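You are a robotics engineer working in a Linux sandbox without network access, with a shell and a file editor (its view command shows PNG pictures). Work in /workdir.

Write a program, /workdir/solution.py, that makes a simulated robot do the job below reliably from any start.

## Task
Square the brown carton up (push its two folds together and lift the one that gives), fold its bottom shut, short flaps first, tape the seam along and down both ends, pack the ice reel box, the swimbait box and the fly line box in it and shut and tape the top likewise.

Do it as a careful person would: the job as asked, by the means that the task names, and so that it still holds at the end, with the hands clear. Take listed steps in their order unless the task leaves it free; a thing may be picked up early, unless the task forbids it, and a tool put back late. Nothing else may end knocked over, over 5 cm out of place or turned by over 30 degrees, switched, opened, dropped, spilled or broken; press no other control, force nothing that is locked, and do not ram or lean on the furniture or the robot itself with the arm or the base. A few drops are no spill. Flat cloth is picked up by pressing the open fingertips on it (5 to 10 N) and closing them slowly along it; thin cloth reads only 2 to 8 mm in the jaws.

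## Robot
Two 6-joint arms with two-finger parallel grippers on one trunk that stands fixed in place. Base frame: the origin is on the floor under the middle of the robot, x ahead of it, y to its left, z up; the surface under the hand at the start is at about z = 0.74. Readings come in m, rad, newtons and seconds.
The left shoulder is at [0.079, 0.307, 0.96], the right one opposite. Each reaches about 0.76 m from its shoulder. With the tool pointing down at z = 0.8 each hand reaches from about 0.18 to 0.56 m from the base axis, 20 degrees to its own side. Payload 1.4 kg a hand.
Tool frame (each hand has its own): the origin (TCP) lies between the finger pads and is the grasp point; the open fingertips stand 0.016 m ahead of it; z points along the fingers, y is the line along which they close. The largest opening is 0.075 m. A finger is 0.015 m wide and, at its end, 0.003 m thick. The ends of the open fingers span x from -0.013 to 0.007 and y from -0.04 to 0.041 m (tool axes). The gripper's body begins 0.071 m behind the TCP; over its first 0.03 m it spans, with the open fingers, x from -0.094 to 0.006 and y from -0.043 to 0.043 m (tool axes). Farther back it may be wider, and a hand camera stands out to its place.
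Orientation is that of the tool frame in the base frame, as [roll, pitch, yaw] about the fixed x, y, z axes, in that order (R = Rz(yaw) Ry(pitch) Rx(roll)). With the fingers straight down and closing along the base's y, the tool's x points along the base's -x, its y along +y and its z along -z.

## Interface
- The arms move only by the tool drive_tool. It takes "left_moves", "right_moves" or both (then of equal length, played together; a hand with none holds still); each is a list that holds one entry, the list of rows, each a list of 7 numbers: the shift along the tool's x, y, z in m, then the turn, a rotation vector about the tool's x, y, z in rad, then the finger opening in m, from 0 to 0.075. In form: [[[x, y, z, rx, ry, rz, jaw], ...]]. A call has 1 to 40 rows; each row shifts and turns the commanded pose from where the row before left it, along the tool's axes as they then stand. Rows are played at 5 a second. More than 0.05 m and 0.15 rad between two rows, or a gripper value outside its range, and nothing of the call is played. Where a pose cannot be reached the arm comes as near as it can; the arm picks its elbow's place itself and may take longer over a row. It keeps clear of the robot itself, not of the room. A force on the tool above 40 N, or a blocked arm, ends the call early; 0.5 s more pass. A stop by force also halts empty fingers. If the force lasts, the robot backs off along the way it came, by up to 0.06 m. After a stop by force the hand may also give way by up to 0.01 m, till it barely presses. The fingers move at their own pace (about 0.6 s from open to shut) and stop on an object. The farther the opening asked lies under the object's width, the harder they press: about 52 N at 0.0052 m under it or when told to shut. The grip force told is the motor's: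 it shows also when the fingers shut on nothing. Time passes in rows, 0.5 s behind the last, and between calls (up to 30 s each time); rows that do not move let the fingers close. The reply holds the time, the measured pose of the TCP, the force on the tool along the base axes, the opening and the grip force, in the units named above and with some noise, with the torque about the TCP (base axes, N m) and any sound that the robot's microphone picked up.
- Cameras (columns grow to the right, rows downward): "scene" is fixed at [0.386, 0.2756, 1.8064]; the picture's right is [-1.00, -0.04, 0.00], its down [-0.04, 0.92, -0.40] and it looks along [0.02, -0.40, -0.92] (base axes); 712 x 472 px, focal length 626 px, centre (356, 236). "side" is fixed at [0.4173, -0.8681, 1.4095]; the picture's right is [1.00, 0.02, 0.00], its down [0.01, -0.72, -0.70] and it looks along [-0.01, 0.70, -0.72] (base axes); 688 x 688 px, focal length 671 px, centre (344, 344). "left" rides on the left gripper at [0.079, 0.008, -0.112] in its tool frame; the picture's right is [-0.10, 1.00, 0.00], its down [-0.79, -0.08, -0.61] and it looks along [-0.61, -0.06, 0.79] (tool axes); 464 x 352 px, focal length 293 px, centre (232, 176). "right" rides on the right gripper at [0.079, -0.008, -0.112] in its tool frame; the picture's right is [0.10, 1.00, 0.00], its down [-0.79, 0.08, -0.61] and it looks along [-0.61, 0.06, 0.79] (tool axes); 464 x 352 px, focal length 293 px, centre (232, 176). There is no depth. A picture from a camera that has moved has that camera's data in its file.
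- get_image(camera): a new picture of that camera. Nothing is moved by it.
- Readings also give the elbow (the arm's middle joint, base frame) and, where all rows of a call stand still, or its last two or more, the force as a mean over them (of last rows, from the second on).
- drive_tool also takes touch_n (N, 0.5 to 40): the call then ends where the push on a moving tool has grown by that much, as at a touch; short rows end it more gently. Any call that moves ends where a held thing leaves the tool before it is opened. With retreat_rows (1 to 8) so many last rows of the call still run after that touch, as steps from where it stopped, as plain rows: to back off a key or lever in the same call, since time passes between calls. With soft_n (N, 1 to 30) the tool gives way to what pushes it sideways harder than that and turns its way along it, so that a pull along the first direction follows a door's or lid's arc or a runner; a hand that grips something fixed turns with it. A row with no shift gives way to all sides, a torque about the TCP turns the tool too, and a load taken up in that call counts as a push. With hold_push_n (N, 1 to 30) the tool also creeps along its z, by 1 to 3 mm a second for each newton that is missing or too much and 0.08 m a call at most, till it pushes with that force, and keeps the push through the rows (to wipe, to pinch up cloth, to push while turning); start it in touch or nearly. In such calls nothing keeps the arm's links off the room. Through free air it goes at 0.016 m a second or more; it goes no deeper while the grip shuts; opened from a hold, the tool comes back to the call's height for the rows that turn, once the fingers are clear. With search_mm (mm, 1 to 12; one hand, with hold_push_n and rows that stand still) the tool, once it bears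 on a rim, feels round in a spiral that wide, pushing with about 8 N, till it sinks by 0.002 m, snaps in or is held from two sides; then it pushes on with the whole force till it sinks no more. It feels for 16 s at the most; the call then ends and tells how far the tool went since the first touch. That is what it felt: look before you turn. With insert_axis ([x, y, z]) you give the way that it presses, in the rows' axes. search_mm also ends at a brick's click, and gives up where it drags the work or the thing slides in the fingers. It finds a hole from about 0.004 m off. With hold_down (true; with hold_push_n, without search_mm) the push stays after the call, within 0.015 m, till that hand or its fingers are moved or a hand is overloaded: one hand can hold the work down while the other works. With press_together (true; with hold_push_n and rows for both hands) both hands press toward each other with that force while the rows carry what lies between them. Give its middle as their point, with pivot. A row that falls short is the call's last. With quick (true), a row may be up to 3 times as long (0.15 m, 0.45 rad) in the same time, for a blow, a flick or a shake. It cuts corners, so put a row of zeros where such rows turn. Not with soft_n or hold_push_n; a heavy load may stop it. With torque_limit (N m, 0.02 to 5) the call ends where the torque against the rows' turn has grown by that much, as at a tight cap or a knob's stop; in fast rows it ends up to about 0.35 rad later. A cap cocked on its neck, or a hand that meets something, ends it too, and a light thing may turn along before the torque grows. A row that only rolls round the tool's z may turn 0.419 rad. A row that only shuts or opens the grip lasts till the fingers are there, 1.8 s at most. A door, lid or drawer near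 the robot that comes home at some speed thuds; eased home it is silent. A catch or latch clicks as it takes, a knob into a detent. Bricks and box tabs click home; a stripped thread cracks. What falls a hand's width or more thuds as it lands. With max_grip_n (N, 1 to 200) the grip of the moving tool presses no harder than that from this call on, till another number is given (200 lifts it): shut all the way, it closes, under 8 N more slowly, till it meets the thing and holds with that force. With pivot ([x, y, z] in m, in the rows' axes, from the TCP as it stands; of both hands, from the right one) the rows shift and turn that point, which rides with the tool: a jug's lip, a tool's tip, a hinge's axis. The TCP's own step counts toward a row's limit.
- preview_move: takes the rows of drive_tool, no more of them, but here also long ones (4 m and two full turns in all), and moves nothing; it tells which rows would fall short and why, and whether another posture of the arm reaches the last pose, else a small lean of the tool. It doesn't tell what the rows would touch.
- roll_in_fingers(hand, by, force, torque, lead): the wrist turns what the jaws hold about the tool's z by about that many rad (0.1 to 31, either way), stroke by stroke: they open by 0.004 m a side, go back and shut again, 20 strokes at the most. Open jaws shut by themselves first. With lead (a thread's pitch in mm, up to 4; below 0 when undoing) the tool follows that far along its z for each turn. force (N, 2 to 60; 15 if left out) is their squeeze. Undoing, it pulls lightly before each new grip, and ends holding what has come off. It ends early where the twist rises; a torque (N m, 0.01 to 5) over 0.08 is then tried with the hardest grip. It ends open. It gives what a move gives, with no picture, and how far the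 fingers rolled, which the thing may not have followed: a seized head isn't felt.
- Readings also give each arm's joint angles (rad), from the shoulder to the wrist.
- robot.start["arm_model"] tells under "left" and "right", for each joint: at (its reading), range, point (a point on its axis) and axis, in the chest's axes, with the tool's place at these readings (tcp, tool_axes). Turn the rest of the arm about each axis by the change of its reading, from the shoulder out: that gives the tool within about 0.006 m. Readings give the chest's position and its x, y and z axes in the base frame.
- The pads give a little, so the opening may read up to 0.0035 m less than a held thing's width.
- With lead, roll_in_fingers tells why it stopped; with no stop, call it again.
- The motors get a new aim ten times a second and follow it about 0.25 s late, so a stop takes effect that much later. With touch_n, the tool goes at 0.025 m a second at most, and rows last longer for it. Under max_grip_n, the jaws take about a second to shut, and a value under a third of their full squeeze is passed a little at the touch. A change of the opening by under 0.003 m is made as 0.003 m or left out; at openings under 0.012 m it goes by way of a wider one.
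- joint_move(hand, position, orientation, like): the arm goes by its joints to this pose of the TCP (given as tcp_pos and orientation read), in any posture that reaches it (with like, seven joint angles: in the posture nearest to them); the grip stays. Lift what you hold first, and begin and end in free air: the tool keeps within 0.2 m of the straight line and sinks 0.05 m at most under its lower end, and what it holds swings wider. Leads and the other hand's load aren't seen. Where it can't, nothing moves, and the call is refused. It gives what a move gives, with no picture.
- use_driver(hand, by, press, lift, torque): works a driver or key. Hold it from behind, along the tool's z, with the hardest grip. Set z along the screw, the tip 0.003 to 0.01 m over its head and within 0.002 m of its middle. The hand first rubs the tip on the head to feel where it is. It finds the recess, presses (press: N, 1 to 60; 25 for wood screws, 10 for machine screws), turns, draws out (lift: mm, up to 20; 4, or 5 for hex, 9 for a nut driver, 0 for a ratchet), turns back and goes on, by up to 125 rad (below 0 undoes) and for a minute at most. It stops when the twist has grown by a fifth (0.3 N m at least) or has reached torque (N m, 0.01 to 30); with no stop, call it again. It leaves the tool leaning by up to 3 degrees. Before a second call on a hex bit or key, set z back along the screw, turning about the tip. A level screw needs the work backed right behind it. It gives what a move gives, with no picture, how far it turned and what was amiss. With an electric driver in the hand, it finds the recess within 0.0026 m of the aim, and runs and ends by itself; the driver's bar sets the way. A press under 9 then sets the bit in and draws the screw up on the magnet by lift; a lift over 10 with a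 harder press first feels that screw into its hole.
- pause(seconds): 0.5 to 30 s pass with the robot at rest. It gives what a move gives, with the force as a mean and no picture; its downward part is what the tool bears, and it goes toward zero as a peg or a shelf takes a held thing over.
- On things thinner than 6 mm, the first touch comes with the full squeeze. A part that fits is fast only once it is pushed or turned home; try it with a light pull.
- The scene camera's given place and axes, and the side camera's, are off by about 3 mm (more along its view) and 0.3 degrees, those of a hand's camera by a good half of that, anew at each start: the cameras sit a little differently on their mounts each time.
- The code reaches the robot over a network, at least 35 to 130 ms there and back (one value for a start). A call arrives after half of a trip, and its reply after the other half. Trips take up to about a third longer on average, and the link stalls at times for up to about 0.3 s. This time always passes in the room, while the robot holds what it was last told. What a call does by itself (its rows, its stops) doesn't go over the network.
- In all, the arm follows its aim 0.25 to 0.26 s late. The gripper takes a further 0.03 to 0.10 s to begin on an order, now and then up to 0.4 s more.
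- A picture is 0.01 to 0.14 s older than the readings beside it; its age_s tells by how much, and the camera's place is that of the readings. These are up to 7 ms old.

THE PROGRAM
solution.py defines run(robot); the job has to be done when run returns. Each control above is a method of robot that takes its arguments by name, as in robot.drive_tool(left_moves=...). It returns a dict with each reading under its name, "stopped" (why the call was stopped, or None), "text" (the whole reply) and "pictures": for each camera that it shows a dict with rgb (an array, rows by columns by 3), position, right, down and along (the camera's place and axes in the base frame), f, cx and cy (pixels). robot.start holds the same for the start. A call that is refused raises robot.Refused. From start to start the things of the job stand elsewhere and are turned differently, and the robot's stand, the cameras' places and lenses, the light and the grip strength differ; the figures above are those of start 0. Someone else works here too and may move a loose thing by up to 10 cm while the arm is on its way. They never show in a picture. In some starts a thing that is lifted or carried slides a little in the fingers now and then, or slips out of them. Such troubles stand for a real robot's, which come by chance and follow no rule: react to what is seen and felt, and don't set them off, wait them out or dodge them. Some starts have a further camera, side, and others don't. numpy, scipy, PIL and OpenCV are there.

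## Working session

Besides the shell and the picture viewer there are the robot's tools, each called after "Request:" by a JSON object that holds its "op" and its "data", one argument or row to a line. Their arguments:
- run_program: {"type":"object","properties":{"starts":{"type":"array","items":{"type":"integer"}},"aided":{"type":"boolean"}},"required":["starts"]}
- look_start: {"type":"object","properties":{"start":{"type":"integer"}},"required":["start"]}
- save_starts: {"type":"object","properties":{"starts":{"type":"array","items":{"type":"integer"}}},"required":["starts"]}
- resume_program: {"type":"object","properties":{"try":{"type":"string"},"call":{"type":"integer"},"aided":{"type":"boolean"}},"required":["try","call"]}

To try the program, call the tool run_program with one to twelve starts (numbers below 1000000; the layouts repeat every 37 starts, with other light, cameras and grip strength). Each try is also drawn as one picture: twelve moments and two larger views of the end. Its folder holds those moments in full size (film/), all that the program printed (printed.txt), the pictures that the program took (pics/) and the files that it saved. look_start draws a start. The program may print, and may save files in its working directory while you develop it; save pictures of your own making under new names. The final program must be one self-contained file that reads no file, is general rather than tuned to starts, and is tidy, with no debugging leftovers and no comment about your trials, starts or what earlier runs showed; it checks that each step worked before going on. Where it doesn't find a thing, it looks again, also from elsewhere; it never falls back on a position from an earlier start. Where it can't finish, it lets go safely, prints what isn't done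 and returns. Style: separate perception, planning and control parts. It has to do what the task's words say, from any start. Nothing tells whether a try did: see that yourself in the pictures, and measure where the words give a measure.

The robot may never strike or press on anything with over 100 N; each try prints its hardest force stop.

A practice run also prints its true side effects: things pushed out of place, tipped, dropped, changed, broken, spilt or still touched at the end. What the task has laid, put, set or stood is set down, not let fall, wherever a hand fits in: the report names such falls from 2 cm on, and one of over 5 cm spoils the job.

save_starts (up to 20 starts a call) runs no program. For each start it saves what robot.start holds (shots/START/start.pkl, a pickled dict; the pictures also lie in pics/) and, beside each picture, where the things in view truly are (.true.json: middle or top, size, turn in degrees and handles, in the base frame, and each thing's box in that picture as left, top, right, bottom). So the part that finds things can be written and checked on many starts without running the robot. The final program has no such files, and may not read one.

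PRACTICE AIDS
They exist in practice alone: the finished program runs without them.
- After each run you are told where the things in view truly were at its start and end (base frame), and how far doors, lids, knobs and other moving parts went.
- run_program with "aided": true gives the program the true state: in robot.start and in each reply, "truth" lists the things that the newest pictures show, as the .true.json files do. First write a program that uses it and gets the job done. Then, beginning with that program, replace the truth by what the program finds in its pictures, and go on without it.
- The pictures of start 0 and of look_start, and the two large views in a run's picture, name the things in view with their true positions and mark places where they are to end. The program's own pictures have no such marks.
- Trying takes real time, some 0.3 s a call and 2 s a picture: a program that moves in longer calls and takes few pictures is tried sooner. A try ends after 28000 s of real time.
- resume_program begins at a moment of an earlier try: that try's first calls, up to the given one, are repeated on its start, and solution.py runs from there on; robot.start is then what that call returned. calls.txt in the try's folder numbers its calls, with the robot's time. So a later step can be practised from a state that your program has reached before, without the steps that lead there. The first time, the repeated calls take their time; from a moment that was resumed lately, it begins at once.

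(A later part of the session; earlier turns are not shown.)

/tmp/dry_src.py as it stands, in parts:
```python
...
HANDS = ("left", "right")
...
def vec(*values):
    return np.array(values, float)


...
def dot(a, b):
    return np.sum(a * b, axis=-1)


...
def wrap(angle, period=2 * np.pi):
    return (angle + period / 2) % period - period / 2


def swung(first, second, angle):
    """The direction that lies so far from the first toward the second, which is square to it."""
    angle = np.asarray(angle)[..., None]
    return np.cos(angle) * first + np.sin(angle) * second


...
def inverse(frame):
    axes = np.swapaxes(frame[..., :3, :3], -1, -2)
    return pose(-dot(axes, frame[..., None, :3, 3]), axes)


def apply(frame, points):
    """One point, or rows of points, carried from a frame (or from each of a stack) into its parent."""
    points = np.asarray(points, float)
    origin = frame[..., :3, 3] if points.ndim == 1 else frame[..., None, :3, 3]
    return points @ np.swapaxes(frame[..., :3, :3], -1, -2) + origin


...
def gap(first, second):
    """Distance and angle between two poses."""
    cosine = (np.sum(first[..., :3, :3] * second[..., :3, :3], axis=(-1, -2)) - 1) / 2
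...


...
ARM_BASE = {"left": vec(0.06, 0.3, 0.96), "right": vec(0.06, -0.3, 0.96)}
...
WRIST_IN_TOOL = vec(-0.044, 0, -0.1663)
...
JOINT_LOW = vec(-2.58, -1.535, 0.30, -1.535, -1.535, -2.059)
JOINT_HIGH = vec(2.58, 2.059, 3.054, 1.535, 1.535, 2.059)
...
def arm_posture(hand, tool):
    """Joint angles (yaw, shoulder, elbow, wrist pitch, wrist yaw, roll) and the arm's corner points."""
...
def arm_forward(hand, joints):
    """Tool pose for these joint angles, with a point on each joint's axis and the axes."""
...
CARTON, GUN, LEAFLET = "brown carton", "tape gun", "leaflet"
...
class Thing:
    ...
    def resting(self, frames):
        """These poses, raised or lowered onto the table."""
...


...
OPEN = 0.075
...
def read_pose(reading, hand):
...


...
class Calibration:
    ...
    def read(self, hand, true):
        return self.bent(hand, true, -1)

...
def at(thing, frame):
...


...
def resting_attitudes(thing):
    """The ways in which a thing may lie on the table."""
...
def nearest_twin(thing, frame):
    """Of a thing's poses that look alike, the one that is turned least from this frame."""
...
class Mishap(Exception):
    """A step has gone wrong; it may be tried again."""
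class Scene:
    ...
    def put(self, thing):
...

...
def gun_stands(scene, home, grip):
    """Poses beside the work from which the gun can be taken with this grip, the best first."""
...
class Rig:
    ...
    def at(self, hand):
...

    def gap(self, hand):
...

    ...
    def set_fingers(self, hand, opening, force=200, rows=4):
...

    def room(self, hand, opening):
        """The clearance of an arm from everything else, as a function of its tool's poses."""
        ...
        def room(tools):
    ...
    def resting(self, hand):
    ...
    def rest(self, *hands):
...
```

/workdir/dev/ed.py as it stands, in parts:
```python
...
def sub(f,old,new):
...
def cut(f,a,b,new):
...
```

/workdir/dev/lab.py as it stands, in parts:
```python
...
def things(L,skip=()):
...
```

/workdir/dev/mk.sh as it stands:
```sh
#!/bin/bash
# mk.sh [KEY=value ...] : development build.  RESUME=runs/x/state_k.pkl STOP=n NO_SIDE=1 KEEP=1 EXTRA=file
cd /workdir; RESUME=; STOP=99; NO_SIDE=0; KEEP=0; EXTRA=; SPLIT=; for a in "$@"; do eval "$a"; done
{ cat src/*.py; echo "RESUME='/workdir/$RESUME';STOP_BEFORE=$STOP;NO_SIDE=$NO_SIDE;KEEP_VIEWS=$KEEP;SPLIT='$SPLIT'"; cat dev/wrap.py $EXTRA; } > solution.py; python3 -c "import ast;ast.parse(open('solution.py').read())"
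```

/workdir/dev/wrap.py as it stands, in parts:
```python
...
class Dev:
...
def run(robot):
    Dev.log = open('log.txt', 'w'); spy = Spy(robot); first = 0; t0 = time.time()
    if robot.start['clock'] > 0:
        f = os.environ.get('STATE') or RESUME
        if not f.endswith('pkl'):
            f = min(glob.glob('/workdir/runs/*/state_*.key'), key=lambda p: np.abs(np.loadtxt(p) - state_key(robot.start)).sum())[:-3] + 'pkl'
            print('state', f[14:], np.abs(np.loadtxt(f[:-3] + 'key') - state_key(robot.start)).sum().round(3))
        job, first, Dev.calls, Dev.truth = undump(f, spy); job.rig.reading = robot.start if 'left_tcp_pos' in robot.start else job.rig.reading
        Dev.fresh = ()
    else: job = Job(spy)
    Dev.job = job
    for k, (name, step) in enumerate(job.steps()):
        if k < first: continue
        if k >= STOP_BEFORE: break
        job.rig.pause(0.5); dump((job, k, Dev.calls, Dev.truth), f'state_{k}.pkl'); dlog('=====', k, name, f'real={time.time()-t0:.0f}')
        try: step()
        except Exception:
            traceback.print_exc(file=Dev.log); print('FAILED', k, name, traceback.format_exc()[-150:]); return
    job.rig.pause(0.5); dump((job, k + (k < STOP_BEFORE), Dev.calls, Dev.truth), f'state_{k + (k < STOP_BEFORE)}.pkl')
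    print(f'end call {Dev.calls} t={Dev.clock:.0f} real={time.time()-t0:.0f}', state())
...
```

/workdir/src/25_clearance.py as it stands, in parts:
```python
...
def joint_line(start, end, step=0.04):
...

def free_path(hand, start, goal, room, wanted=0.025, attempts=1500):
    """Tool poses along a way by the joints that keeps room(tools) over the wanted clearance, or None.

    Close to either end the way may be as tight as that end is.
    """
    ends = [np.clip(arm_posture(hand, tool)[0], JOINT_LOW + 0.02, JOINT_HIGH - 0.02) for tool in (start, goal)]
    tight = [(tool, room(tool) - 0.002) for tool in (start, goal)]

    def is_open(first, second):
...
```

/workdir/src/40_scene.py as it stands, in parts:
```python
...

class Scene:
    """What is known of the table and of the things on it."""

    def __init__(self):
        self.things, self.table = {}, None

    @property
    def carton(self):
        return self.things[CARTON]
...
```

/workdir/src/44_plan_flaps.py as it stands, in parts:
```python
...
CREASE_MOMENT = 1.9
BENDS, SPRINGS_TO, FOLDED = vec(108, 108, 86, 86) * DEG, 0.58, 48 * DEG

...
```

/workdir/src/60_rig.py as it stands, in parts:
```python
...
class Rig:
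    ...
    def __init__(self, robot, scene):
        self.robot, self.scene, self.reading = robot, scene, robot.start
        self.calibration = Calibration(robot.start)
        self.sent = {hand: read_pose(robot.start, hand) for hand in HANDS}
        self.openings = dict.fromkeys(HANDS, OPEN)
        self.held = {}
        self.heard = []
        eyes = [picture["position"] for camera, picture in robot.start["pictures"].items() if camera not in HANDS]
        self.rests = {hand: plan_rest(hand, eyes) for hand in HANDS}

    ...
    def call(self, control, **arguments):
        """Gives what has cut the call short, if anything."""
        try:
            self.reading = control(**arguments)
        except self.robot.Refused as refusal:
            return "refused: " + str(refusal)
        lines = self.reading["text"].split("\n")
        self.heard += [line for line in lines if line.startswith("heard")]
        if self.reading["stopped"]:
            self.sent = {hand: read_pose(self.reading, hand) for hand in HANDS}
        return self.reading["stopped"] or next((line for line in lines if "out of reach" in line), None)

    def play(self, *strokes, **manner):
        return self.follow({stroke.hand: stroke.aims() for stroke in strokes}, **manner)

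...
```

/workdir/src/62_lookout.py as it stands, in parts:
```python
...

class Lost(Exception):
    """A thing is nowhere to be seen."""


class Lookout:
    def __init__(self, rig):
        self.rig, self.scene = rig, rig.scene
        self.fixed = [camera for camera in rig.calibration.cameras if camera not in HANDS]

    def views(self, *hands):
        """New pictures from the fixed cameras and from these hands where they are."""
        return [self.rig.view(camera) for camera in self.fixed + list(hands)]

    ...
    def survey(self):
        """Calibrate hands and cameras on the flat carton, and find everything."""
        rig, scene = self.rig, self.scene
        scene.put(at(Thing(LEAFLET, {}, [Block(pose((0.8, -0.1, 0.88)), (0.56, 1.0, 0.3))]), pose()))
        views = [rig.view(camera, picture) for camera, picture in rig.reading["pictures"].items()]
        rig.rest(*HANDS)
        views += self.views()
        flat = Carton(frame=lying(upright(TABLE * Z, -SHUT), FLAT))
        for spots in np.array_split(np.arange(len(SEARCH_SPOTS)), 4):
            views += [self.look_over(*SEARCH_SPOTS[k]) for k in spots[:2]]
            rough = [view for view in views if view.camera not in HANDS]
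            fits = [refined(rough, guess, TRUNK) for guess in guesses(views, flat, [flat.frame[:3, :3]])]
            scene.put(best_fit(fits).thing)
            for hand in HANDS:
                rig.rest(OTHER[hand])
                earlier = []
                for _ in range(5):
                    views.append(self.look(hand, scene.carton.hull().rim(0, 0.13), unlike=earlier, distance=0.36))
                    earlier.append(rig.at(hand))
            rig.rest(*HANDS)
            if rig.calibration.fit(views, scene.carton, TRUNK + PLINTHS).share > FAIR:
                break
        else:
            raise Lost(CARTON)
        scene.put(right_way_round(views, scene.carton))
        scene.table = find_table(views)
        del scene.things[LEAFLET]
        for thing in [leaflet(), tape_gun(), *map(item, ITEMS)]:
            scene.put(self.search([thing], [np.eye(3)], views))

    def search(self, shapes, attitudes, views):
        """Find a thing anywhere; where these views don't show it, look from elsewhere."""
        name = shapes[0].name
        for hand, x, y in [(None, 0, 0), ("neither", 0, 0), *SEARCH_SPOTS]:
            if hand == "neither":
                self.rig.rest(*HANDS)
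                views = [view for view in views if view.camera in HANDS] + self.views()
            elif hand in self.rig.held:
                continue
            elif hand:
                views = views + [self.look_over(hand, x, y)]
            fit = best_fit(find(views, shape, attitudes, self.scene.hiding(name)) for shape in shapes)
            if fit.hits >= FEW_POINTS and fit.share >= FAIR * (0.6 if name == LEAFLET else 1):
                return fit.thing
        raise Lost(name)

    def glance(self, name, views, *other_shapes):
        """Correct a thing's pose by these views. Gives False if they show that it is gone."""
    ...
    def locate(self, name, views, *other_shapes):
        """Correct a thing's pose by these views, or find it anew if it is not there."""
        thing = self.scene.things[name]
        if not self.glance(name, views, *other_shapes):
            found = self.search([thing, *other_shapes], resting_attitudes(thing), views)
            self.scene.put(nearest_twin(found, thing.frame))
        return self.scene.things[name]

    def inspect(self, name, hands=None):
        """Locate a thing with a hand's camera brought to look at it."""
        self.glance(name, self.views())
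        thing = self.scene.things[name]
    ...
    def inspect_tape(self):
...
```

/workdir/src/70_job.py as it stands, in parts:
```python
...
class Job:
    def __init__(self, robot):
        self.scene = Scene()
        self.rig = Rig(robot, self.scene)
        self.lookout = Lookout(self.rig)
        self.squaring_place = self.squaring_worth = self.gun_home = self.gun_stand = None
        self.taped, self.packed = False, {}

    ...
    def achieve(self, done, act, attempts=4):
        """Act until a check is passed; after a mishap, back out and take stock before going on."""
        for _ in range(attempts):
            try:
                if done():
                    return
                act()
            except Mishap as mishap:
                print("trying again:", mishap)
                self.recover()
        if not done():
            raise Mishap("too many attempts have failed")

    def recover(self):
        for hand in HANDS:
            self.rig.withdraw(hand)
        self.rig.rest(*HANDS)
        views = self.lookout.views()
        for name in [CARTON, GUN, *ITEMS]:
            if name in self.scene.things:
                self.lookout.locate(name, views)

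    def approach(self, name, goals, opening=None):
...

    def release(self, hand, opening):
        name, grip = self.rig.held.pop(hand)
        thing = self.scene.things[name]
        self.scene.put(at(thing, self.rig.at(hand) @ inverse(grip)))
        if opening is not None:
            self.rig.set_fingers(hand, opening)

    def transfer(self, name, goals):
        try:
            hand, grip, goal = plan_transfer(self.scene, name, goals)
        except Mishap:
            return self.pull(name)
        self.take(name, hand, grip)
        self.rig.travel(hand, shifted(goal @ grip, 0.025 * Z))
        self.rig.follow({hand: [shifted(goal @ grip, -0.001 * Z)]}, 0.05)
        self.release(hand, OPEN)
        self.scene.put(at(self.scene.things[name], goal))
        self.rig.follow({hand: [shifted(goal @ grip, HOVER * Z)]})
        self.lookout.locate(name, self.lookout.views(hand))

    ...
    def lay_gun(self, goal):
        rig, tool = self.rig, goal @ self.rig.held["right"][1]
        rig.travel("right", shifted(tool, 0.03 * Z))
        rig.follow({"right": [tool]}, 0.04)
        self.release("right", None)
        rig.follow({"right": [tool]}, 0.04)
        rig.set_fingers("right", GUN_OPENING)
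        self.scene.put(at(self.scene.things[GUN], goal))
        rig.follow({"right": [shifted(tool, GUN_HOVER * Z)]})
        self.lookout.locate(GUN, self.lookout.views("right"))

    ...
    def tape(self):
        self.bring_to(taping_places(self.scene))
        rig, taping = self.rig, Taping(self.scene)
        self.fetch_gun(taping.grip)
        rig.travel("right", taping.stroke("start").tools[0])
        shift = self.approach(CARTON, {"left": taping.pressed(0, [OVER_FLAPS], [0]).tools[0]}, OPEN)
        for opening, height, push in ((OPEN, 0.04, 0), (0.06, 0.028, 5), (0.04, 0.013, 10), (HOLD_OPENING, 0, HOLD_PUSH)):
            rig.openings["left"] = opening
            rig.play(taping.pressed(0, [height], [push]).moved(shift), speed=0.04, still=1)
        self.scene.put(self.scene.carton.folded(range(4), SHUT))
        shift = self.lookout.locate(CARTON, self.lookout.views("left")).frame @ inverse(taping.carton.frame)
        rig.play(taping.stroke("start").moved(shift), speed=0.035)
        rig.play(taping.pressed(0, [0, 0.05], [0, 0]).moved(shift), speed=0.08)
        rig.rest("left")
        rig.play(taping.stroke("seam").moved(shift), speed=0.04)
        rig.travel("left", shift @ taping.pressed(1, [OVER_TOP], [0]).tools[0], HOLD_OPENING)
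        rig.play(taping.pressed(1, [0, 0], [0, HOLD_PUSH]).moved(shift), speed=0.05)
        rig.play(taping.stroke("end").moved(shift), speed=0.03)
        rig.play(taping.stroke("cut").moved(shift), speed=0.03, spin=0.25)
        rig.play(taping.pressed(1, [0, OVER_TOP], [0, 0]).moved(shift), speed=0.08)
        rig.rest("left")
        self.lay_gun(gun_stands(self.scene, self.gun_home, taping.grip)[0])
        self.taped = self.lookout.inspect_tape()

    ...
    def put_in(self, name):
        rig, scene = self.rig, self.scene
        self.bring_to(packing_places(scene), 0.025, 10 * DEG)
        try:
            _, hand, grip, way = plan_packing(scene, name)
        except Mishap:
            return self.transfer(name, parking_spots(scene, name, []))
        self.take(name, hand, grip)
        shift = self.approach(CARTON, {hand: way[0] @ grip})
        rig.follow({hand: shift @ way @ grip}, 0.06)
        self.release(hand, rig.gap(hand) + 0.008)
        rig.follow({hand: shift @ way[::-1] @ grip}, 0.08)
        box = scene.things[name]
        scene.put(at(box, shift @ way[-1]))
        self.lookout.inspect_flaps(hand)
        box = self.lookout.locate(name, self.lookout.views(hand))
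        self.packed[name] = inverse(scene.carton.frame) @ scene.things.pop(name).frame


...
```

```bash
cd /workdir && cat dev/ed.py && python3 - <<'E'
exec(open('dev/ed.py').read())
sub('44','vec(108, 108, 86, 86)','vec(108, 108, 83, 83)')
cut('25','def free_path(','XXXX','''def shortened(hand, line, is_open, random, rounds=150):
    """A way by the joints with its detours cut, a few joints at a time."""
    def length(joints):
        tools = arm_forward(hand, joints)[0]
        distance, angle = gap(tools[:-1], tools[1:])
        return np.sum(distance * (1 + 10 * np.maximum(tools[1:, 2, 3] - 1.05, 0)) + 0.1 * angle)

    for _ in range(rounds):
        first, last = np.sort(random.choice(len(line), 2, replace=False))
        part = line[first:last + 1]
        trial = part + random.choice([0, 0.4, 1], 6) * (np.linspace(part[0], part[-1], len(part)) - part)
        if length(trial) < length(part) - 0.002 and is_open(trial):
            line[first:last + 1] = trial
    return line


def free_path(hand, start, goal, room, wanted=0.025, attempts=1500):
    """Tool poses along a way by the joints that keeps room(tools) over the wanted clearance, or None.

    Close to either end the way may be as tight as that end is.
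    """
    ends = [np.clip(arm_posture(hand, tool)[0], JOINT_LOW + 0.02, JOINT_HIGH - 0.02) for tool in (start, goal)]
    tight = [(tool, room(tool) - 0.002) for tool in (start, goal)]

    def is_open(line):
        tools = arm_forward(hand, line)[0]
        need = np.min([least + 0.3 * np.maximum(gap(tools, end)[0] - 0.01, 0) for end, least in tight], axis=0)
        ahead = dot(apply(tools, WRIST_IN_TOOL) - ARM_BASE[hand], swung(X, Y, line[:, 0]))
        return ahead.min() > 0.08 and np.all(room(tools) >= np.minimum(need, wanted))

    if is_open(joint_line(*ends)):
        return [*arm_forward(hand, joint_line(*ends))[0], goal]
    random, trees = np.random.default_rng(0), [[[end]] for end in ends]
    for attempt in range(attempts):
        grown, other = trees[attempt % 2], trees[1 - attempt % 2]
        branch = grown[random.integers(len(grown))]
        step = random.normal(size=6) * (0.5, 0.5, 0.5, 1, 1, 1) - (0, 0.3, 0.2, 0, 0, 0)
        joints = np.clip(branch[-1] + step * random.choice([0.1, 0.3, 0.6]), JOINT_LOW + 0.1, JOINT_HIGH - 0.1)
        if is_open(joint_line(branch[-1], joints)):
            grown.append(branch + [joints])
            for twig in sorted(other, key=lambda b: np.linalg.norm(b[-1] - joints))[:2]:
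                if is_open(joint_line(joints, twig[-1])):
                    way = (grown[-1] + twig[::-1])[::1 - 2 * (attempt % 2)]
                    line = np.vstack([way[0], *map(joint_line, way, way[1:])])
                    return [*arm_forward(hand, shortened(hand, line, is_open, random)[1:])[0], goal]
    return None


''') if False else None
E
tail -5 src/25_clearance.py | cat -A | cut -c1-60
```

```text
import os;os.chdir('/workdir')
import glob
def F(f): return glob.glob('src/'+f+'*')[0] if f[0].isdigit() else f
def sub(f,old,new):
    f=F(f);s=open(f).read();assert s.count(old)==1,(f,old,s.count(old));open(f,'w').write(s.replace(old,new))
def cut(f,a,b,new):
    f=F(f);s=open(f).read();assert s.count(a)==1,(f,a,s.count(a));i=s.index(a);j=s.index(b,i+1) if b else len(s);open(f,'w').write(s[:i]+new+s[j:])
        path += list(arm_forward(hand, joint_line(way[here],
        here = there$
    return path + [goal]$
$
$
```

```bash
cd /workdir && python3 - <<'E'
exec(open('dev/ed.py').read())
cut('25','def free_path(',None,'''def shortened(hand, line, is_open, random, rounds=150):
    """A way by the joints with its detours cut, a few joints at a time."""
    def length(joints):
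        tools = arm_forward(hand, joints)[0]
        distance, angle = gap(tools[:-1], tools[1:])
        return np.sum(distance * (1 + 10 * np.maximum(tools[1:, 2, 3] - 1.05, 0)) + 0.1 * angle)

    for _ in range(rounds):
        first, last = np.sort(random.choice(len(line), 2, replace=False))
        part = line[first:last + 1]
        trial = part + random.choice([0, 0.4, 1], 6) * (np.linspace(part[0], part[-1], len(part)) - part)
        if length(trial) < length(part) - 0.002 and is_open(trial):
            line[first:last + 1] = trial
    return line


def free_path(hand, start, goal, room, wanted=0.025, attempts=1500):
    """Tool poses along a way by the joints that keeps room(tools) over the wanted clearance, or None.

    Close to either end the way may be as tight as that end is.
    """
    ends = [np.clip(arm_posture(hand, tool)[0], JOINT_LOW + 0.02, JOINT_HIGH - 0.02) for tool in (start, goal)]
    tight = [(tool, room(tool) - 0.002) for tool in (start, goal)]

    def is_open(line):
        tools = arm_forward(hand, line)[0]
        need = np.min([least + 0.3 * np.maximum(gap(tools, end)[0] - 0.01, 0) for end, least in tight], axis=0)
        ahead = dot(apply(tools, WRIST_IN_TOOL) - ARM_BASE[hand], swung(X, Y, line[:, 0]))
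        return ahead.min() > 0.08 and np.all(room(tools) >= np.minimum(need, wanted))

    if is_open(joint_line(*ends)):
        return [*arm_forward(hand, joint_line(*ends))[0], goal]
    random, trees = np.random.default_rng(0), [[[end]] for end in ends]
    for attempt in range(attempts):
        grown, other = trees[attempt % 2], trees[1 - attempt % 2]
        branch = grown[random.integers(len(grown))]
        step = random.normal(size=6) * (0.5, 0.5, 0.5, 1, 1, 1) - (0, 0.3, 0.2, 0, 0, 0)
        joints = np.clip(branch[-1] + step * random.choice([0.1, 0.3, 0.6]), JOINT_LOW + 0.1, JOINT_HIGH - 0.1)
        if is_open(joint_line(branch[-1], joints)):
            grown.append(branch + [joints])
            for twig in sorted(other, key=lambda b: np.linalg.norm(b[-1] - joints))[:2]:
                if is_open(joint_line(joints, twig[-1])):
                    way = (grown[-1] + twig[::-1])[::1 - 2 * (attempt % 2)]
                    line = np.vstack([way[0], *map(joint_line, way, way[1:])])
                    return [*arm_forward(hand, shortened(hand, line, is_open, random)[1:])[0], goal]
    return None


''')
E
dev/mk.sh && python3 dev/st11.py; python3 dev/st8.py
```

```text
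63 0.5367962315063293 3.737047144075001 0.4555027484893799
[-63.  37. 107.  30.  19. 103.] [ 0.329 -0.619  0.795] [ 0.37 -0.59  0.8 ] 0.031
[-60.  34. 105.  29.  20.  89.] [ 0.356 -0.612  0.82 ] [ 0.39 -0.57  0.82] 0.045
[-56.  32. 103.  27.  23.  76.] [ 0.384 -0.601  0.849] [ 0.4  -0.55  0.85] 0.045
[-53.  30. 101.  26.  26.  62.] [ 0.409 -0.587  0.878] [ 0.41 -0.54  0.87] 0.045
[-50.  27.  99.  24.  29.  48.] [ 0.431 -0.573  0.906] [ 0.42 -0.53  0.89] 0.044
[-47.  25.  97.  23.  32.  34.] [ 0.452 -0.558  0.935] [ 0.44 -0.52  0.91] 0.028
[-43.  23.  96.  21.  35.  19.] [ 0.474 -0.54   0.961] [ 0.45 -0.52  0.92] 0.031
[-39.  21.  94.  21.  39.   8.] [ 0.495 -0.509  0.986] [ 0.47 -0.5   0.94] 0.028
[-34.  19.  92.  21.  43.  -3.] [ 0.515 -0.475  1.012] [ 0.5  -0.47  0.97] 0.027
[-30.  18.  90.  20.  47. -14.] [ 0.532 -0.44   1.033] [ 0.52 -0.45  0.99] 0.031
[-26.  17.  89.  20.  51. -24.] [ 0.546 -0.402  1.054] [ 0.54 -0.42  1.01] 0.045
[-21.  17.  87.  21.  55. -32.] [ 0.554 -0.359  1.074] [ 0.56 -0.38  1.03] 0.045
[-17.  18.  86.  23.  58. -39.] [ 0.556 -0.316  1.075] [ 0.57 -0.34  1.03] 0.039
[-16.  19.  88.  24.  58. -40.] [ 0.553 -0.307  1.05 ] [ 0.56 -0.33  1.01] 0.025
98 1.1323529355055089 4.124974235529521 0.9402661323547363
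[ 72. -38. 142.   5. -29. -20.] [ 0.239 -0.045  1.061] [ 0.26 -0.07  1.03] 0.011
[ 64. -38. 133.   7. -21.  -5.] [ 0.259 -0.04   1.116] [ 0.28 -0.06  1.07] 0.039
[ 53. -36. 124.   9. -13.   9.] [ 0.286 -0.046  1.168] [ 0.29 -0.05  1.12] 0.045
[ 43. -32. 115.  11.  -5.  23.] [ 0.315 -0.056  1.212] [ 0.32 -0.05  1.16] 0.045
[ 32. -28. 106.  14.   3.  37.] [ 0.346 -0.076  1.257] [ 0.34 -0.06  1.21] 0.027
[ 20. -21.  98.  16.  10.  51.] [ 0.393 -0.108  1.28 ] [ 0.39 -0.08  1.24] 0.026
[  8. -13.  96.  18.  14.  61.] [ 0.459 -0.166  1.245] [ 0.45 -0.13  1.21] 0.036
[-4. -5. 97. 20. 15. 69.] [ 0.512 -0.251  1.175] [ 0.5  -0.21  1.15] 0.045
[-16.   4.  98.  22.  16.  77.] [ 0.533 -0.349  1.099] [ 0.53 -0.3   1.08] 0.035
[-28.  12. 100.  24.  17.  85.] [ 0.521 -0.447  1.022] [ 0.53 -0.4   1.01] 0.036
[-40.  20. 101.  26.  18.  92.] [ 0.477 -0.535  0.945] [ 0.49 -0.49  0.94] 0.045
[-52.  29. 103.  28.  19.  99.] [ 0.409 -0.599  0.87 ] [ 0.44 -0.56  0.87] 0.045
[-63.  37. 107.  30.  19. 106.] [ 0.326 -0.619  0.791] [ 0.37 -0.59  0.8 ] 0.03
[-63.  37. 107.  30.  19. 106.] [ 0.326 -0.619  0.791] [ 0.37 -0.59  0.8 ] 0.03
0.425 -0.19 -45 top0 | r 0.32 z[ 0.2  0.4 -0.9] F[[-4,-3],[-4,-5],[2,-8]] | l 0.27 z[ 0.7 -0.3 -0.6] F[[5,0],[4,-5],[-2,-8]] | l 0.22 z[ 0.7  0.3 -0.6] F[[-5,-4],[-7,-6],[-1,-11]] | r 0.11 z[ 0.2 -0.  -1. ] F[[5,-4],[7,-6],[1,-11]] 2.2
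0.425 -0.19 -45 top1 | r 0.34 z[ 0.3  0.2 -0.9] F[[-4,-3],[-4,-5],[2,-8]] | l 0.34 z[ 0.5 -0.  -0.9] F[[5,0],[4,-5],[-2,-8]] | l 0.22 z[ 0.7  0.3 -0.6] F[[-5,-4],[-7,-6],[-1,-11]] | r 0.11 z[-0.2  0.  -1. ] F[[5,-4],[7,-6],[1,-11]] 2.6
0.41 -0.2 -40 top0 | r 0.32 z[ 0.2  0.4 -0.9] F[[-4,-3],[-4,-5],[2,-8]] | l 0.21 z[ 0.7 -0.3 -0.6] F[[5,0],[4,-5],[-2,-8]] | l 0.22 z[ 0.7  0.3 -0.6] F[[-5,-4],[-7,-6],[-1,-11]] | r 0.11 z[ 0.2 -0.  -1. ] F[[5,-4],[7,-6],[1,-11]] 2.2
0.41 -0.2 -40 top1 | r 0.35 z[ 0.5  0.  -0.9] F[[-4,-3],[-4,-5],[2,-8]] | l 0.27 z[ 0.5  0.  -0.9] F[[5,0],[4,-5],[-2,-8]] | l 0.22 z[ 0.7  0.3 -0.6] F[[-5,-4],[-7,-6],[-1,-11]] | r 0.12 z[-0.2  0.  -1. ] F[[5,-4],[7,-6],[1,-11]] 2.5
```

```bash
cd /workdir && cat src/32_finding.py | sed -n 1,175p
```

```text
# ----------------------------------------------------------------------------------------------
# Perception: calibration, and finding the things
# ----------------------------------------------------------------------------------------------

JOINT_DOUBT = vec(0.5, 1.0, 1.0, 2.0, 2.0, 3.0) * DEG
MOUNT_DOUBT = vec(*[0.0018] * 3, *[0.2 * DEG] * 3)
FIXED_DOUBT = vec(0.003, 0.003, 0.006, *[0.3 * DEG] * 3)
PLACE_DOUBT = vec(0.03, 0.03, 0.3)
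NARROWING = (0.024, 0.012, 0.006, 0.003, 0.003)


def read_pose(reading, hand):
    return pose(reading[hand + "_tcp_pos"], Rotation.from_euler("xyz", reading[hand + "_orientation"]).as_matrix())


def nudged(frame, values):
    """A pose slid along the table and turned about its own place."""
    return shifted(turned(frame, values[2] * Z, frame[:3, 3]), (values[0], values[1], 0))


class Calibration:
    """What lies between the told poses of hands and cameras and the true ones."""

    def __init__(self, start):
        self.cameras = list(start["pictures"])
        self.mounts = {hand: inverse(read_pose(start, hand)) @ camera_frame(start["pictures"][hand]) for hand in HANDS}
        self.doubt = np.concatenate([JOINT_DOUBT] * 2 + [MOUNT_DOUBT if c in HANDS else FIXED_DOUBT for c in self.cameras])
        self.values = np.zeros(len(self.doubt))

    def bent(self, hand, tool, sense):
        offsets = self.values.reshape(-1, 6)[HANDS.index(hand)]
        return bent(hand, tool, sense * (offsets + sag(hand, tool))) @ inverse(bent(hand, tool, 0)) @ tool

    def true(self, hand, read):
        return self.bent(hand, read, 1)

    def read(self, hand, true):
        return self.bent(hand, true, -1)

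    def camera(self, camera, given):
        if camera in HANDS:
            given = self.true(camera, given @ inverse(self.mounts[camera])) @ self.mounts[camera]
        error = self.values.reshape(-1, 6)[2 + self.cameras.index(camera)]
        return given @ pose(error[:3], rot(error[3:]))

    def fit(self, views, carton, hiding):
        """Fit all errors, and the carton's place, to its outline in many views."""
        start, values = carton.frame, np.append(self.values, np.zeros(3))

        def misses(trial):
            self.values, carton.frame = trial[:-3], nudged(start, trial[-3:])
            blocks = carton.blocks()
            for view in views:
                view.frame = self.camera(view.camera, view.given)
            return np.concatenate([line.misses(blocks) for line in lines])

        for within in (0.036, 0.024) + NARROWING:
            lines = [Outline(view, carton.blocks(), hiding).search("card", within) for view in views]
            weights = 0.05 * np.concatenate([line.weights for line in lines])
            values = adjust(misses, weights, values, np.append(self.doubt, PLACE_DOUBT), within / 3)
            misses(values)
        return Fit(carton, *agreement(lines, carton.blocks()))


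class Fit:
    """A thing as fitted to some views: how many points of its outline they show, and what share lie on edges."""

    def __init__(self, thing, hits, shown):
        self.thing, self.hits, self.shown, self.share = thing, hits, shown, hits / max(shown, 1)
        self.merit = hits * self.share


def best_fit(fits):
    return max(fits, key=lambda fit: fit.merit)


def at(thing, frame):
    twin = copy.copy(thing)
    twin.frame = frame
    return twin


def variants(thing):
    """The thing as a function of the values that pictures can correct, and how far each may be off."""
    if not isinstance(thing, Carton) or thing.is_flat():
        return lambda values: at(thing, nudged(thing.frame, values)), PLACE_DOUBT

    def shape(values):
        carton = thing.changed(lean=thing.lean + values[3], upper=thing.upper + values[4:])
        return at(carton, carton.resting(nudged(thing.frame, values)))

    loose = np.where(np.abs(thing.upper - SHUT) < 12 * DEG, 1, 8) if thing.stands() else np.ones(4)
    return shape, np.concatenate([PLACE_DOUBT, [5 * DEG if thing.stands() else 20 * DEG], loose * DEG])


def refined(views, thing, hiding, narrowing=NARROWING):
    """Fit a thing to the views from nearby."""
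    shape, spread = variants(thing)
    values = np.zeros(len(spread))
    (colour, _), = thing.parts.items()

    def seen(trial):
        variant = shape(trial)
        return moved(variant.frame, variant.parts[colour])

    def misses(trial):
        blocks = seen(trial)
        return np.concatenate([line.misses(blocks) for line in lines])

    for within in narrowing:
        lines = [Outline(view, seen(values), hiding).search(colour, within) for view in views]
        weights = np.concatenate([line.weights * (0.15 if line.view.camera in HANDS else 0.1) for line in lines])
        values = adjust(misses, weights, values, spread, within / 3)
    return Fit(shape(values), *agreement(lines, seen(values)))


def board_edges(boards):
    """Points along the side edges and the far edge of boards, each with the direction that leaves the board there."""
    across, along = np.linspace(-0.92, 0.92, 12), np.linspace(-0.3, 0.9, 5)
    points = np.vstack([X + across[:, None] * Y] + [along[:, None] * X + side * Y for side in (-1, 1)])
    outward = np.repeat([X, -Y, Y], [len(across), len(along), len(along)], axis=0)
    return (np.array([apply(board.frame, points * board.half) for board in boards]),
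            np.array([outward @ board.frame[:3, :3].T for board in boards]))


def edge_evidence(view, points, outward, hiding):
    """How plainly card ends at each of these points: from a little below zero to one, and zero out of sight."""
    contrast = 0
    for offset in (0.003, 0.006):
        inside, outside = (view.project(points + sense * offset * outward) for sense in (-1, 1))
        shade = np.log(sample(view.light, inside) / sample(view.light, outside))
        card = sample(view.like("card"), inside)
        contrast += card * np.minimum(2.5 * np.abs(shade) + 1 - sample(view.like("card"), outside), 1) - 0.3 * (1 - card)
    return (contrast / 2 - 0.15) * view.clear_to(points - 0.004 * outward, hiding) * view.clear_to(points + 0.006 * outward, ())


def with_flap_read(views, carton, index, hiding):
    """The carton with an upper flap at the angle at which it explains most edges that nothing else explains."""
    angles = np.arange(-10, 121 if index in SHORTS else 91, 2) * DEG
    flaps = moved(carton.seat(index), [flap(SIDES[index], angle) for angle in angles])
    others = carton.without_flap(index)
    own, rest = board_edges(flaps), board_edges([board for board in others if board.half[0] < FLAP / 1.9])
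    score = -2.0 * np.minimum(np.abs(angles - carton.upper[index]), 1)
    for view in views:
        weight = 1 if view.camera in HANDS else 0.5
        score += weight * edge_evidence(view, *own, hiding + others).sum(axis=1)
        taken = np.maximum(edge_evidence(view, *rest, hiding + others), 0)
        score -= [weight * np.sum(taken * board.hides(view.frame[:3, 3], rest[0] - 0.004 * rest[1])) for board in flaps]
    return carton.folded([index], angles[np.argmax(ndimage.gaussian_filter1d(score, 1))])


def likeliest(views, thing, frames, inset, pitch, count=1):
    """Those of many poses at which the thing's edges lie best within its colour."""
    (colour, blocks), = thing.parts.items()
    points = np.vstack([block.rim(inset, pitch) for block in blocks])
    points = points[np.unique(np.rint(points / (0.7 * pitch)), axis=0, return_index=True)[1]]
    votes = [(view, view.free * np.minimum(2.5 * cv2.blur(view.like(colour), (3, 3)) - 1, 1)) for view in views]
    scores = np.concatenate([sum(view.lookup(vote, view.project(apply(part, points))).sum(axis=-1) for view, vote in votes)
                             for part in np.array_split(frames, len(frames) // 2000 + 1)])
    chosen = []
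    for _ in range(count):
        chosen.append(frames[scores.argmax()])
        distance, angle = gap(frames, chosen[-1])
        scores[(distance < 0.04) & (angle < 25 * DEG)] = -np.inf
    return chosen


def scattered(frame, spots, turns):
    """A pose moved to each spot on the table and turned by each angle."""
    spot, turn = grid(np.arange(len(spots)), turns)
    return upright(np.column_stack([spots[spot], np.full(len(spot), frame[2, 3])]), turn) @ pose(axes=frame[:3, :3])


def spots_in(xs, ys, pitch):
    return np.column_stack(grid(np.arange(*xs, pitch), np.arange(*ys, pitch)))
```

```bash
cd /workdir && cat src/32_finding.py | sed -n 175,260p; sed -n 1,195p src/30_vision.py
```

```text
    return np.column_stack(grid(np.arange(*xs, pitch), np.arange(*ys, pitch)))


def spots_with(views, colour, height, count):
    """The spots above the table at which the views agree best on this colour."""
    spots = spots_in((0.1, 0.9), (-0.85, 0.6), 0.008)
    points = np.column_stack([spots, np.full(len(spots), height)])
    votes = sum(view.lookup(view.free * (cv2.blur(view.like(colour), (5, 5)) - 0.2), view.project(points))
                for view in views)
    best = np.argsort(-votes)[:count]
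    return spots[best[votes[best] > 0.2]]


def guesses(views, thing, attitudes):
    """A few likely poses of a thing anywhere on the table, resting in one of these attitudes."""
    (colour, blocks), = thing.parts.items()
    found = []
    for axes in attitudes:
        frame = thing.resting(pose(axes=axes))
        if colour == "card":
            frames = scattered(frame, spots_in((0.2, 0.66), (-0.5, 0.3), 0.015), np.arange(-90, 90, 6) * DEG)
            found += likeliest(views, thing, frames, 0.008, 0.06, count=3)
        elif colour == "paper":
            frames = scattered(frame, spots_in((0.45, 0.9), (-0.45, 0.2), 0.012), np.arange(-28, 29, 4) * DEG)
            found += likeliest(views, thing, frames, 0.007, 0.03, count=3)
        elif len(spots := spots_with(views, colour, TABLE + 0.03, 150)):
            frames = scattered(frame, spots, np.arange(0, 360, 10) * DEG)
            frames = shifted(frames, (frames[:, :3, 3] - apply(frames, blocks[0].frame[:3, 3])) * (1, 1, 0))
            found += likeliest(views, thing, frames, 0.004, 0.012, count=3)
    return [at(thing, frame) for frame in found]


def find(views, thing, attitudes, hiding):
    """The best fit of a thing anywhere on the table."""
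    fits = [refined(views, guess, hiding, NARROWING[thing.name in ITEMS:]) for guess in guesses(views, thing, attitudes)]
    return best_fit(fits or [Fit(thing, 0, 0)])


def resting_attitudes(thing):
    """The ways in which a thing may lie on the table."""
    if thing.name in ITEMS:
        return [np.eye(3), rot(SHUT * X), rot(SHUT * Y)]
    if thing.name == GUN:
        return [np.eye(3), rot(np.pi * X), *GUN_PROPPED]
    if thing.is_flat():
        return [thing.frame[:3, :3]]
    return [np.eye(3), rot(SHUT * X), rot(np.pi * X)]


def nearest_twin(thing, frame):
    """Of a thing's poses that look alike, the one that is turned least from this frame."""
    if thing.name == GUN or gap(thing.frame, frame)[1] < SHUT:
        return thing
    twin = at(thing, nudged(thing.frame, (0, 0, np.pi)))
    if thing.name == CARTON and not thing.is_flat():
        twin = thing.half_turned()
    return min(thing, twin, key=lambda other: gap(other.frame, frame)[1])


def right_way_round(views, carton):
    """The flat carton or its half turn, whichever has the slots of its upper layer on dark lines."""
    def darkness(twin):
        along, end, across = grid(np.linspace(0.065, 0.115, 8), [-1, 1], np.linspace(-0.012, 0.012, 17))
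        points = apply(twin.place(), np.column_stack([0.04 + across, end * along, np.full(len(end), 0.01)]))
        total = 0
        for view in views:
            light = sample(view.light, view.project(points)).reshape(-1, 17)
            seen = view.clear_to(points, ()).reshape(-1, 17).all(axis=1)
            total += np.sum(seen * (np.median(light, axis=1) - light.min(axis=1) - 0.2))
        return total

    return max(carton, at(carton, nudged(carton.frame, (0, 0, np.pi))), key=darkness)


def find_table(views):
    """The outline of the part of the table that the views show."""
    xs, ys = np.arange(0.0, 1.0, 0.01), np.arange(-1.0, 0.8, 0.01)
    points = np.column_stack(grid(xs, ys, [TABLE]))
    votes = sum(view.lookup(view.free * (view.like("table") - 0.3), view.project(points)) for view in views)
    patches, count = ndimage.label(ndimage.binary_opening(votes.reshape(len(xs), -1) > 0.2, iterations=2))
    sizes = np.bincount(patches.ravel(), minlength=2)[1:]
    table = np.isin(patches, 1 + np.flatnonzero(sizes > 0.15 * sizes.max())).ravel()
    return ConvexHull(points[table, :2]).equations if count else None


# ----------------------------------------------------------------------------------------------
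# Perception: pictures, colours and outlines
# ----------------------------------------------------------------------------------------------

# A colour is a line of (log red/green, log blue/green) values from pale to deep, with a tolerance,
# and the least and the most brightness beside that of the table.
TABLE_COLOUR = vec(-0.06, 0.045)
COLOURS = {
    "card": ((0.28, -0.40), (0.40, -0.62), 0.12, (0.2, 9)),
    "tape": ((0.47, -0.85), (0.66, -1.50), 0.15, (0.2, 9)),
    "blue": ((-0.27, 0.46), (-0.70, 0.95), 0.17, (0.12, 9)),
    "green": ((-0.36, -0.42), (-1.20, -0.95), 0.24, (0.15, 9)),
    "yellow": ((0.20, -0.90), (0.32, -2.40), 0.19, (0.2, 9)),
    "red": ((0.75, -0.05), (1.80, -0.20), 0.28, (0.2, 9)),
    "paper": ((0.0, -0.02), (0.14, -0.2), 0.09, (1.1, 9)),
    "table": ((-0.05, 0.03), (-0.10, 0.10), 0.06, (0.6, 1.35)),
}
PRINTED = ("blue", "green", "yellow", "paper")
EDGES = [(a, b) for a, b in itertools.combinations(range(8), 2) if np.abs(CORNERS[a] - CORNERS[b]).sum() == 2]


def sample(image, pixels):
    flat = pixels.reshape(-1, 2)[:, ::-1].T
    planes = image.reshape(*image.shape[:2], -1)
    values = [ndimage.map_coordinates(planes[..., k], flat, order=1, mode="nearest") for k in range(planes.shape[2])]
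    return np.stack(values, axis=-1).reshape(pixels.shape[:-1] + image.shape[2:])


def camera_frame(picture):
    return pose(picture["position"], unit(np.array([picture[k] for k in ("right", "down", "along")])).T)


class View:
    """A picture with its camera's pose and a mask of the parts in which the robot is not in the way."""

    def __init__(self, camera, picture, calibration, arms):
        self.camera, self.given = camera, camera_frame(picture)
        self.frame = calibration.camera(camera, self.given)
        self.focal, self.centre = picture["f"], vec(picture["cx"], picture["cy"]) - 0.5
        self.rgb = np.asarray(picture["rgb"], np.float32)
        self.free = np.ones(self.rgb.shape[:2], np.uint8)
        for balls in arms:
            for limb in np.split(balls, LIMB_ENDS):
                self.hide(limb)
        smooth = cv2.GaussianBlur(self.rgb, (0, 0), 0.7) + 3
        self.chroma, self.light = np.log(smooth[..., [0, 2]] / smooth[..., 1:2]), smooth.mean(axis=-1)
        self.balance()
        self.likeness = {}

    def hide(self, balls, margin=3):
        balls = balls[self.depth(balls[:, :3]) > 0.03]
        if len(balls):
            radii = self.focal * balls[:, 3] / self.depth(balls[:, :3]) + margin
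            ring = swung(X[:2], Y[:2], np.arange(12) * np.pi / 6)
            self.fill(self.free, self.project(balls[:, :3])[:, None] + radii[:, None, None] * ring, 0)

    def balance(self):
        """Take out the picture's colour cast and brightness, by the table's colour."""
        x, y = grid(np.arange(0.2, 0.8, 0.015), np.arange(-0.7, 0.5, 0.015))
        pixels = self.project(np.column_stack([x, y, np.full(len(x), TABLE)]))
        pixels = pixels[self.lookup(self.free, pixels) > 0]
        chroma, light = sample(self.chroma, pixels), sample(self.light, pixels)
        table = (np.linalg.norm(chroma - TABLE_COLOUR, axis=-1) < 0.13) & (light > 70) & (light < 200)
        if table.sum() > 40:
            self.chroma -= np.float32(np.median(chroma[table], axis=0) - TABLE_COLOUR)
        self.light /= np.median(light[table]) if table.sum() > 40 else 125

    def like(self, colour):
        """For each pixel, from 0 to 1, how well it matches the colour. Tape and print count as what they are on."""
        if colour not in self.likeness:
            pale, deep, tolerance, (dark, bright) = map(np.float32, COLOURS[colour])
            share = np.clip(dot(self.chroma - pale, deep - pale) / dot(deep - pale, deep - pale), 0, 1)
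            off = self.chroma - pale - share[..., None] * (deep - pale)
            likeness = ((self.light > dark) & (self.light < bright)) / (1 + (dot(off, off) / tolerance ** 2) ** 2)
            if colour == "card":
                likeness = np.maximum(likeness, self.like("tape"))
            if colour in PRINTED:
                likeness = cv2.morphologyEx(likeness, cv2.MORPH_CLOSE, cv2.getStructuringElement(cv2.MORPH_ELLIPSE, (9, 9)))
            self.likeness[colour] = likeness
        return self.likeness[colour]

    def project(self, points, frame=None):
        local = apply(inverse(self.frame if frame is None else frame), points)
        return self.centre + self.focal * local[..., :2] / np.maximum(local[..., 2:], 0.01)

    def depth(self, points):
        return (points - self.frame[:3, 3]) @ self.frame[:3, 2]

    def clear_to(self, points, blocks):
        """Which points the camera has in sight, with neither the robot nor these blocks in the way."""
        seen = (self.lookup(self.free, self.project(points)) > 0) & (self.depth(points) > 0.03)
        for block in blocks:
            seen &= ~block.hides(self.frame[:3, 3], points)
        return seen

    @staticmethod
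    def lookup(image, pixels):
        column, row = np.moveaxis(np.rint(pixels).astype(int), -1, 0)
        within = (column >= 0) & (column < image.shape[1]) & (row >= 0) & (row < image.shape[0])
        return image[row * within, column * within] * within

    @staticmethod
    def fill(mask, pixels, value):
        hull = cv2.convexHull(np.int32(8 * np.clip(pixels, -3000, 3000)).reshape(-1, 2))
        cv2.fillConvexPoly(mask, hull, value, shift=3)

    def cover(self, blocks):
        """The pixels that these blocks would cover."""
        mask = np.zeros_like(self.free)
        for block in blocks:
            if self.depth(block.corners()).max() > 0.02:
                self.fill(mask, self.project(block.corners()), 1)
        return mask


class Outline:
    """Points on the silhouette of some blocks, as one view would show it, with their outward normals."""

    def __init__(self, view, blocks, hiding=(), pitch=6):
        self.view = view
        owners, points, normals = [np.zeros(0, int)], [np.zeros((0, 3))], [np.zeros((0, 2))]
        for index, block in enumerate(blocks):
            facing = CORNERS * block.local(view.frame[:3, 3]) > block.half
            corners = view.project(block.corners())
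            for a, b in EDGES:
                length = np.hypot(*(corners[b] - corners[a]))
                count = round(min(length, 600) / pitch)
                if count and facing[a][CORNERS[a] == CORNERS[b]].sum() == 1:
                    normal = (corners[b] - corners[a])[::-1] * (1, -1) / length
                    shares = (np.arange(count)[:, None] + 0.5) / count
                    owners.append(np.full(count, index))
                    points.append((CORNERS[a] + shares * (CORNERS[b] - CORNERS[a])) * block.half)
                    normals.append(np.tile(normal * np.sign(normal @ (corners[a] - corners.mean(axis=0))), (count, 1)))
        self.owners, self.points, self.normals = map(np.concatenate, (owners, points, normals))
        places = self.places(blocks)
        pixels, covered = view.project(places), view.cover(blocks)
        keep = view.clear_to(places, hiding)
        for out in (-3, 3):
            keep &= view.lookup(view.free, pixels + out * self.normals) > 0
        for out in (2, 4):
            keep &= view.lookup(covered, pixels + out * self.normals) == 0
        self.owners, self.points, self.normals, self.pixels = (
            values[keep] for values in (self.owners, self.points, self.normals, pixels))
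        self.scale = view.focal / max(view.depth(blocks[0].frame[:3, 3]), 0.1)
        self.edges, self.weights = self.pixels, np.zeros(len(self.pixels))

    def places(self, blocks):
        frames = np.array([block.frame for block in blocks])[self.owners]
        return dot(frames[:, :3, :3], self.points[:, None]) + frames[:, :3, 3]

    def search(self, colour, within):
        """Find along each normal where the colour ends, within some distance on the thing."""
        if len(self.pixels):
            reach = int(np.clip(within * self.scale, 3, 40))
            steps = np.arange(-reach - 3, reach + 4)
            lines = self.pixels[:, None] + steps[:, None] * self.normals[:, None]
            likeness = sample(self.view.like(colour), lines)
            free = ndimage.minimum_filter1d(self.view.lookup(self.view.free, lines), 7, axis=1)
            drops = (free * ndimage.correlate1d(likeness, vec(1, 1, 1, 0, -1, -1, -1) / 3, axis=1))[:, 3:-3]
            best = np.argmax(drops * (1 - 0.3 * (steps[3:-3] / reach) ** 2), axis=1)
            self.weights = np.clip(2 * drops[np.arange(len(best)), best] - 0.5, 0, 1)
            self.edges = self.pixels + self.sharpened(self.sharpened(steps[3:-3][best]))[:, None] * self.normals
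        return self

    def sharpened(self, offsets):
        across = offsets[:, None] + np.linspace(-2.5, 2.5, 11)
        rgb = sample(self.view.rgb, self.pixels[:, None] + across[..., None] * self.normals[:, None])
        contrast = unit(rgb[:, :2].mean(axis=1) - rgb[:, -2:].mean(axis=1) + 1e-3)
        contrast -= 0.8 * contrast.mean(axis=1, keepdims=True)
        falls = np.maximum(-np.diff(dot(rgb, contrast[:, None]), axis=1), 1e-3) ** 2
        return dot(falls, across[:, 1:] - 0.25) / falls.sum(axis=1)

    def misses(self, blocks, frame=None):
        """How far the points lie beyond their edges, as a length on the thing."""
        return dot(self.view.project(self.places(blocks), frame) - self.edges, self.normals) / self.scale


def adjust(misses, weights, values, spread, width):
    """Robust Gauss-Newton steps toward small weighted misses, for values that are expected near zero."""
    base = misses(values)
    slopes = np.column_stack([(misses(values + 0.01 * step) - base) * 100 for step in np.diag(spread)])
    change = np.zeros(len(values))
    for scale in width * vec(3, 2, 1.5, 1, 1, 1):
        trust = weights / (1 + ((base + slopes @ change) / scale) ** 2) ** 2 / width ** 2
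        normal = slopes.T @ (slopes * trust[:, None]) + np.eye(len(values))
        change = -np.linalg.solve(normal, slopes.T @ (trust * base) + values / spread)
    return values + change * spread


def agreement(outlines, blocks, within=0.0025):
    """How many points of the outlines lie on edges in the pictures, and how many there are."""
    hits = np.concatenate([(line.weights > 0.3) & (np.abs(line.misses(blocks)) < within) for line in outlines])
    return hits.sum(), len(hits)
```

```bash
cd /workdir && python3 - <<'E'
exec(open('dev/ed.py').read())
sub('40','''class Scene:''','''class Stuck(Exception):
    """A step cannot be done."""


class Scene:''')
cut('62','class Lost(','class Lookout','')
sub('62','raise Lost(CARTON)','raise Stuck(f"the {CARTON} is nowhere to be seen")')
sub('62','raise Lost(name)','raise Stuck(f"the {name} is nowhere to be seen")')
sub('60','''        self.held = {}
        self.heard = []''','''        self.held, self.fallen, self.heard = {}, set(), []''')
sub('60','''            self.sent = {hand: read_pose(self.reading, hand) for hand in HANDS}
        return self.reading["stopped"] or''','''            self.sent = {hand: read_pose(self.reading, hand) for hand in HANDS}
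        self.fallen |= {self.release(hand) for hand in list(self.held) if self.gap(hand) < 0.012}
        return self.reading["stopped"] or''')
sub('60','''    def play(self''','''    def release(self, hand):
        """Note that a hand carries its load no longer, and give the load's name."""
        name, grip = self.held.pop(hand)
        thing = self.scene.things[name]
        self.scene.put(at(thing, thing.resting(self.at(hand) @ inverse(grip))))
        return name

    def play(self''')
cut('70','    def release(','    def transfer','')
sub('70','self.release(hand, OPEN)','self.rig.release(hand)\n        self.rig.set_fingers(hand, OPEN)')
sub('70','self.release("right", None)','rig.release("right")')
sub('70','self.release(hand, rig.gap(hand) + 0.008)','rig.release(hand)\n        rig.set_fingers(hand, rig.gap(hand) + 0.008)')
sub('70','raise Mishap("too many attempts have failed")','raise Stuck("too many attempts have failed")')
sub('70',' = self.gun_home = self.gun_stand = None',' = self.gun_home = None')
sub('70','''        rig.rest("left")
        self.lay_gun(gun_stands(self.scene, self.gun_home, taping.grip)[0])
        self.taped = self.lookout.inspect_tape()
''','''        self.taped = True
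        rig.rest("left")
        self.lay_gun(gun_stands(self.scene, self.gun_home, taping.grip)[0])
        self.taped = self.lookout.inspect_tape()
''')
sub('70','''            if name in self.scene.things:
                self.lookout.locate(name, views)
''','''            if name in self.rig.fallen:
                self.lookout.find_anew(name, views)
                self.rig.fallen.remove(name)
            elif name in self.scene.things:
                self.lookout.locate(name, views)
''')
sub('62','''        thing = self.scene.things[name]
        if not self.glance(name, views, *other_shapes):
            found = self.search([thing, *other_shapes], resting_attitudes(thing), views)
            self.scene.put(nearest_twin(found, thing.frame))
        return self.scene.things[name]
''','''        if not self.glance(name, views, *other_shapes):
            self.find_anew(name, views, *other_shapes)
        return self.scene.things[name]

    def find_anew(self, name, views, *other_shapes):
        thing = self.scene.things[name]
        self.scene.put(nearest_twin(self.search([thing, *other_shapes], resting_attitudes(thing), views), thing.frame))
''')
sub('dev/wrap.py','''        Dev.fresh = ()
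    else''','''        Dev.fresh = (); job.rig.__dict__.setdefault('fallen', set())
    else''')
E
dev/mk.sh STOP=12; grep -n "=====" runs/049_start7/log.txt | cut -c1-80
```

```text
3:[136 250s] ===== 5 folding the bottom's short flaps real=1
115:[245 447s] ===== 6 folding the bottom's long flaps real=280
```

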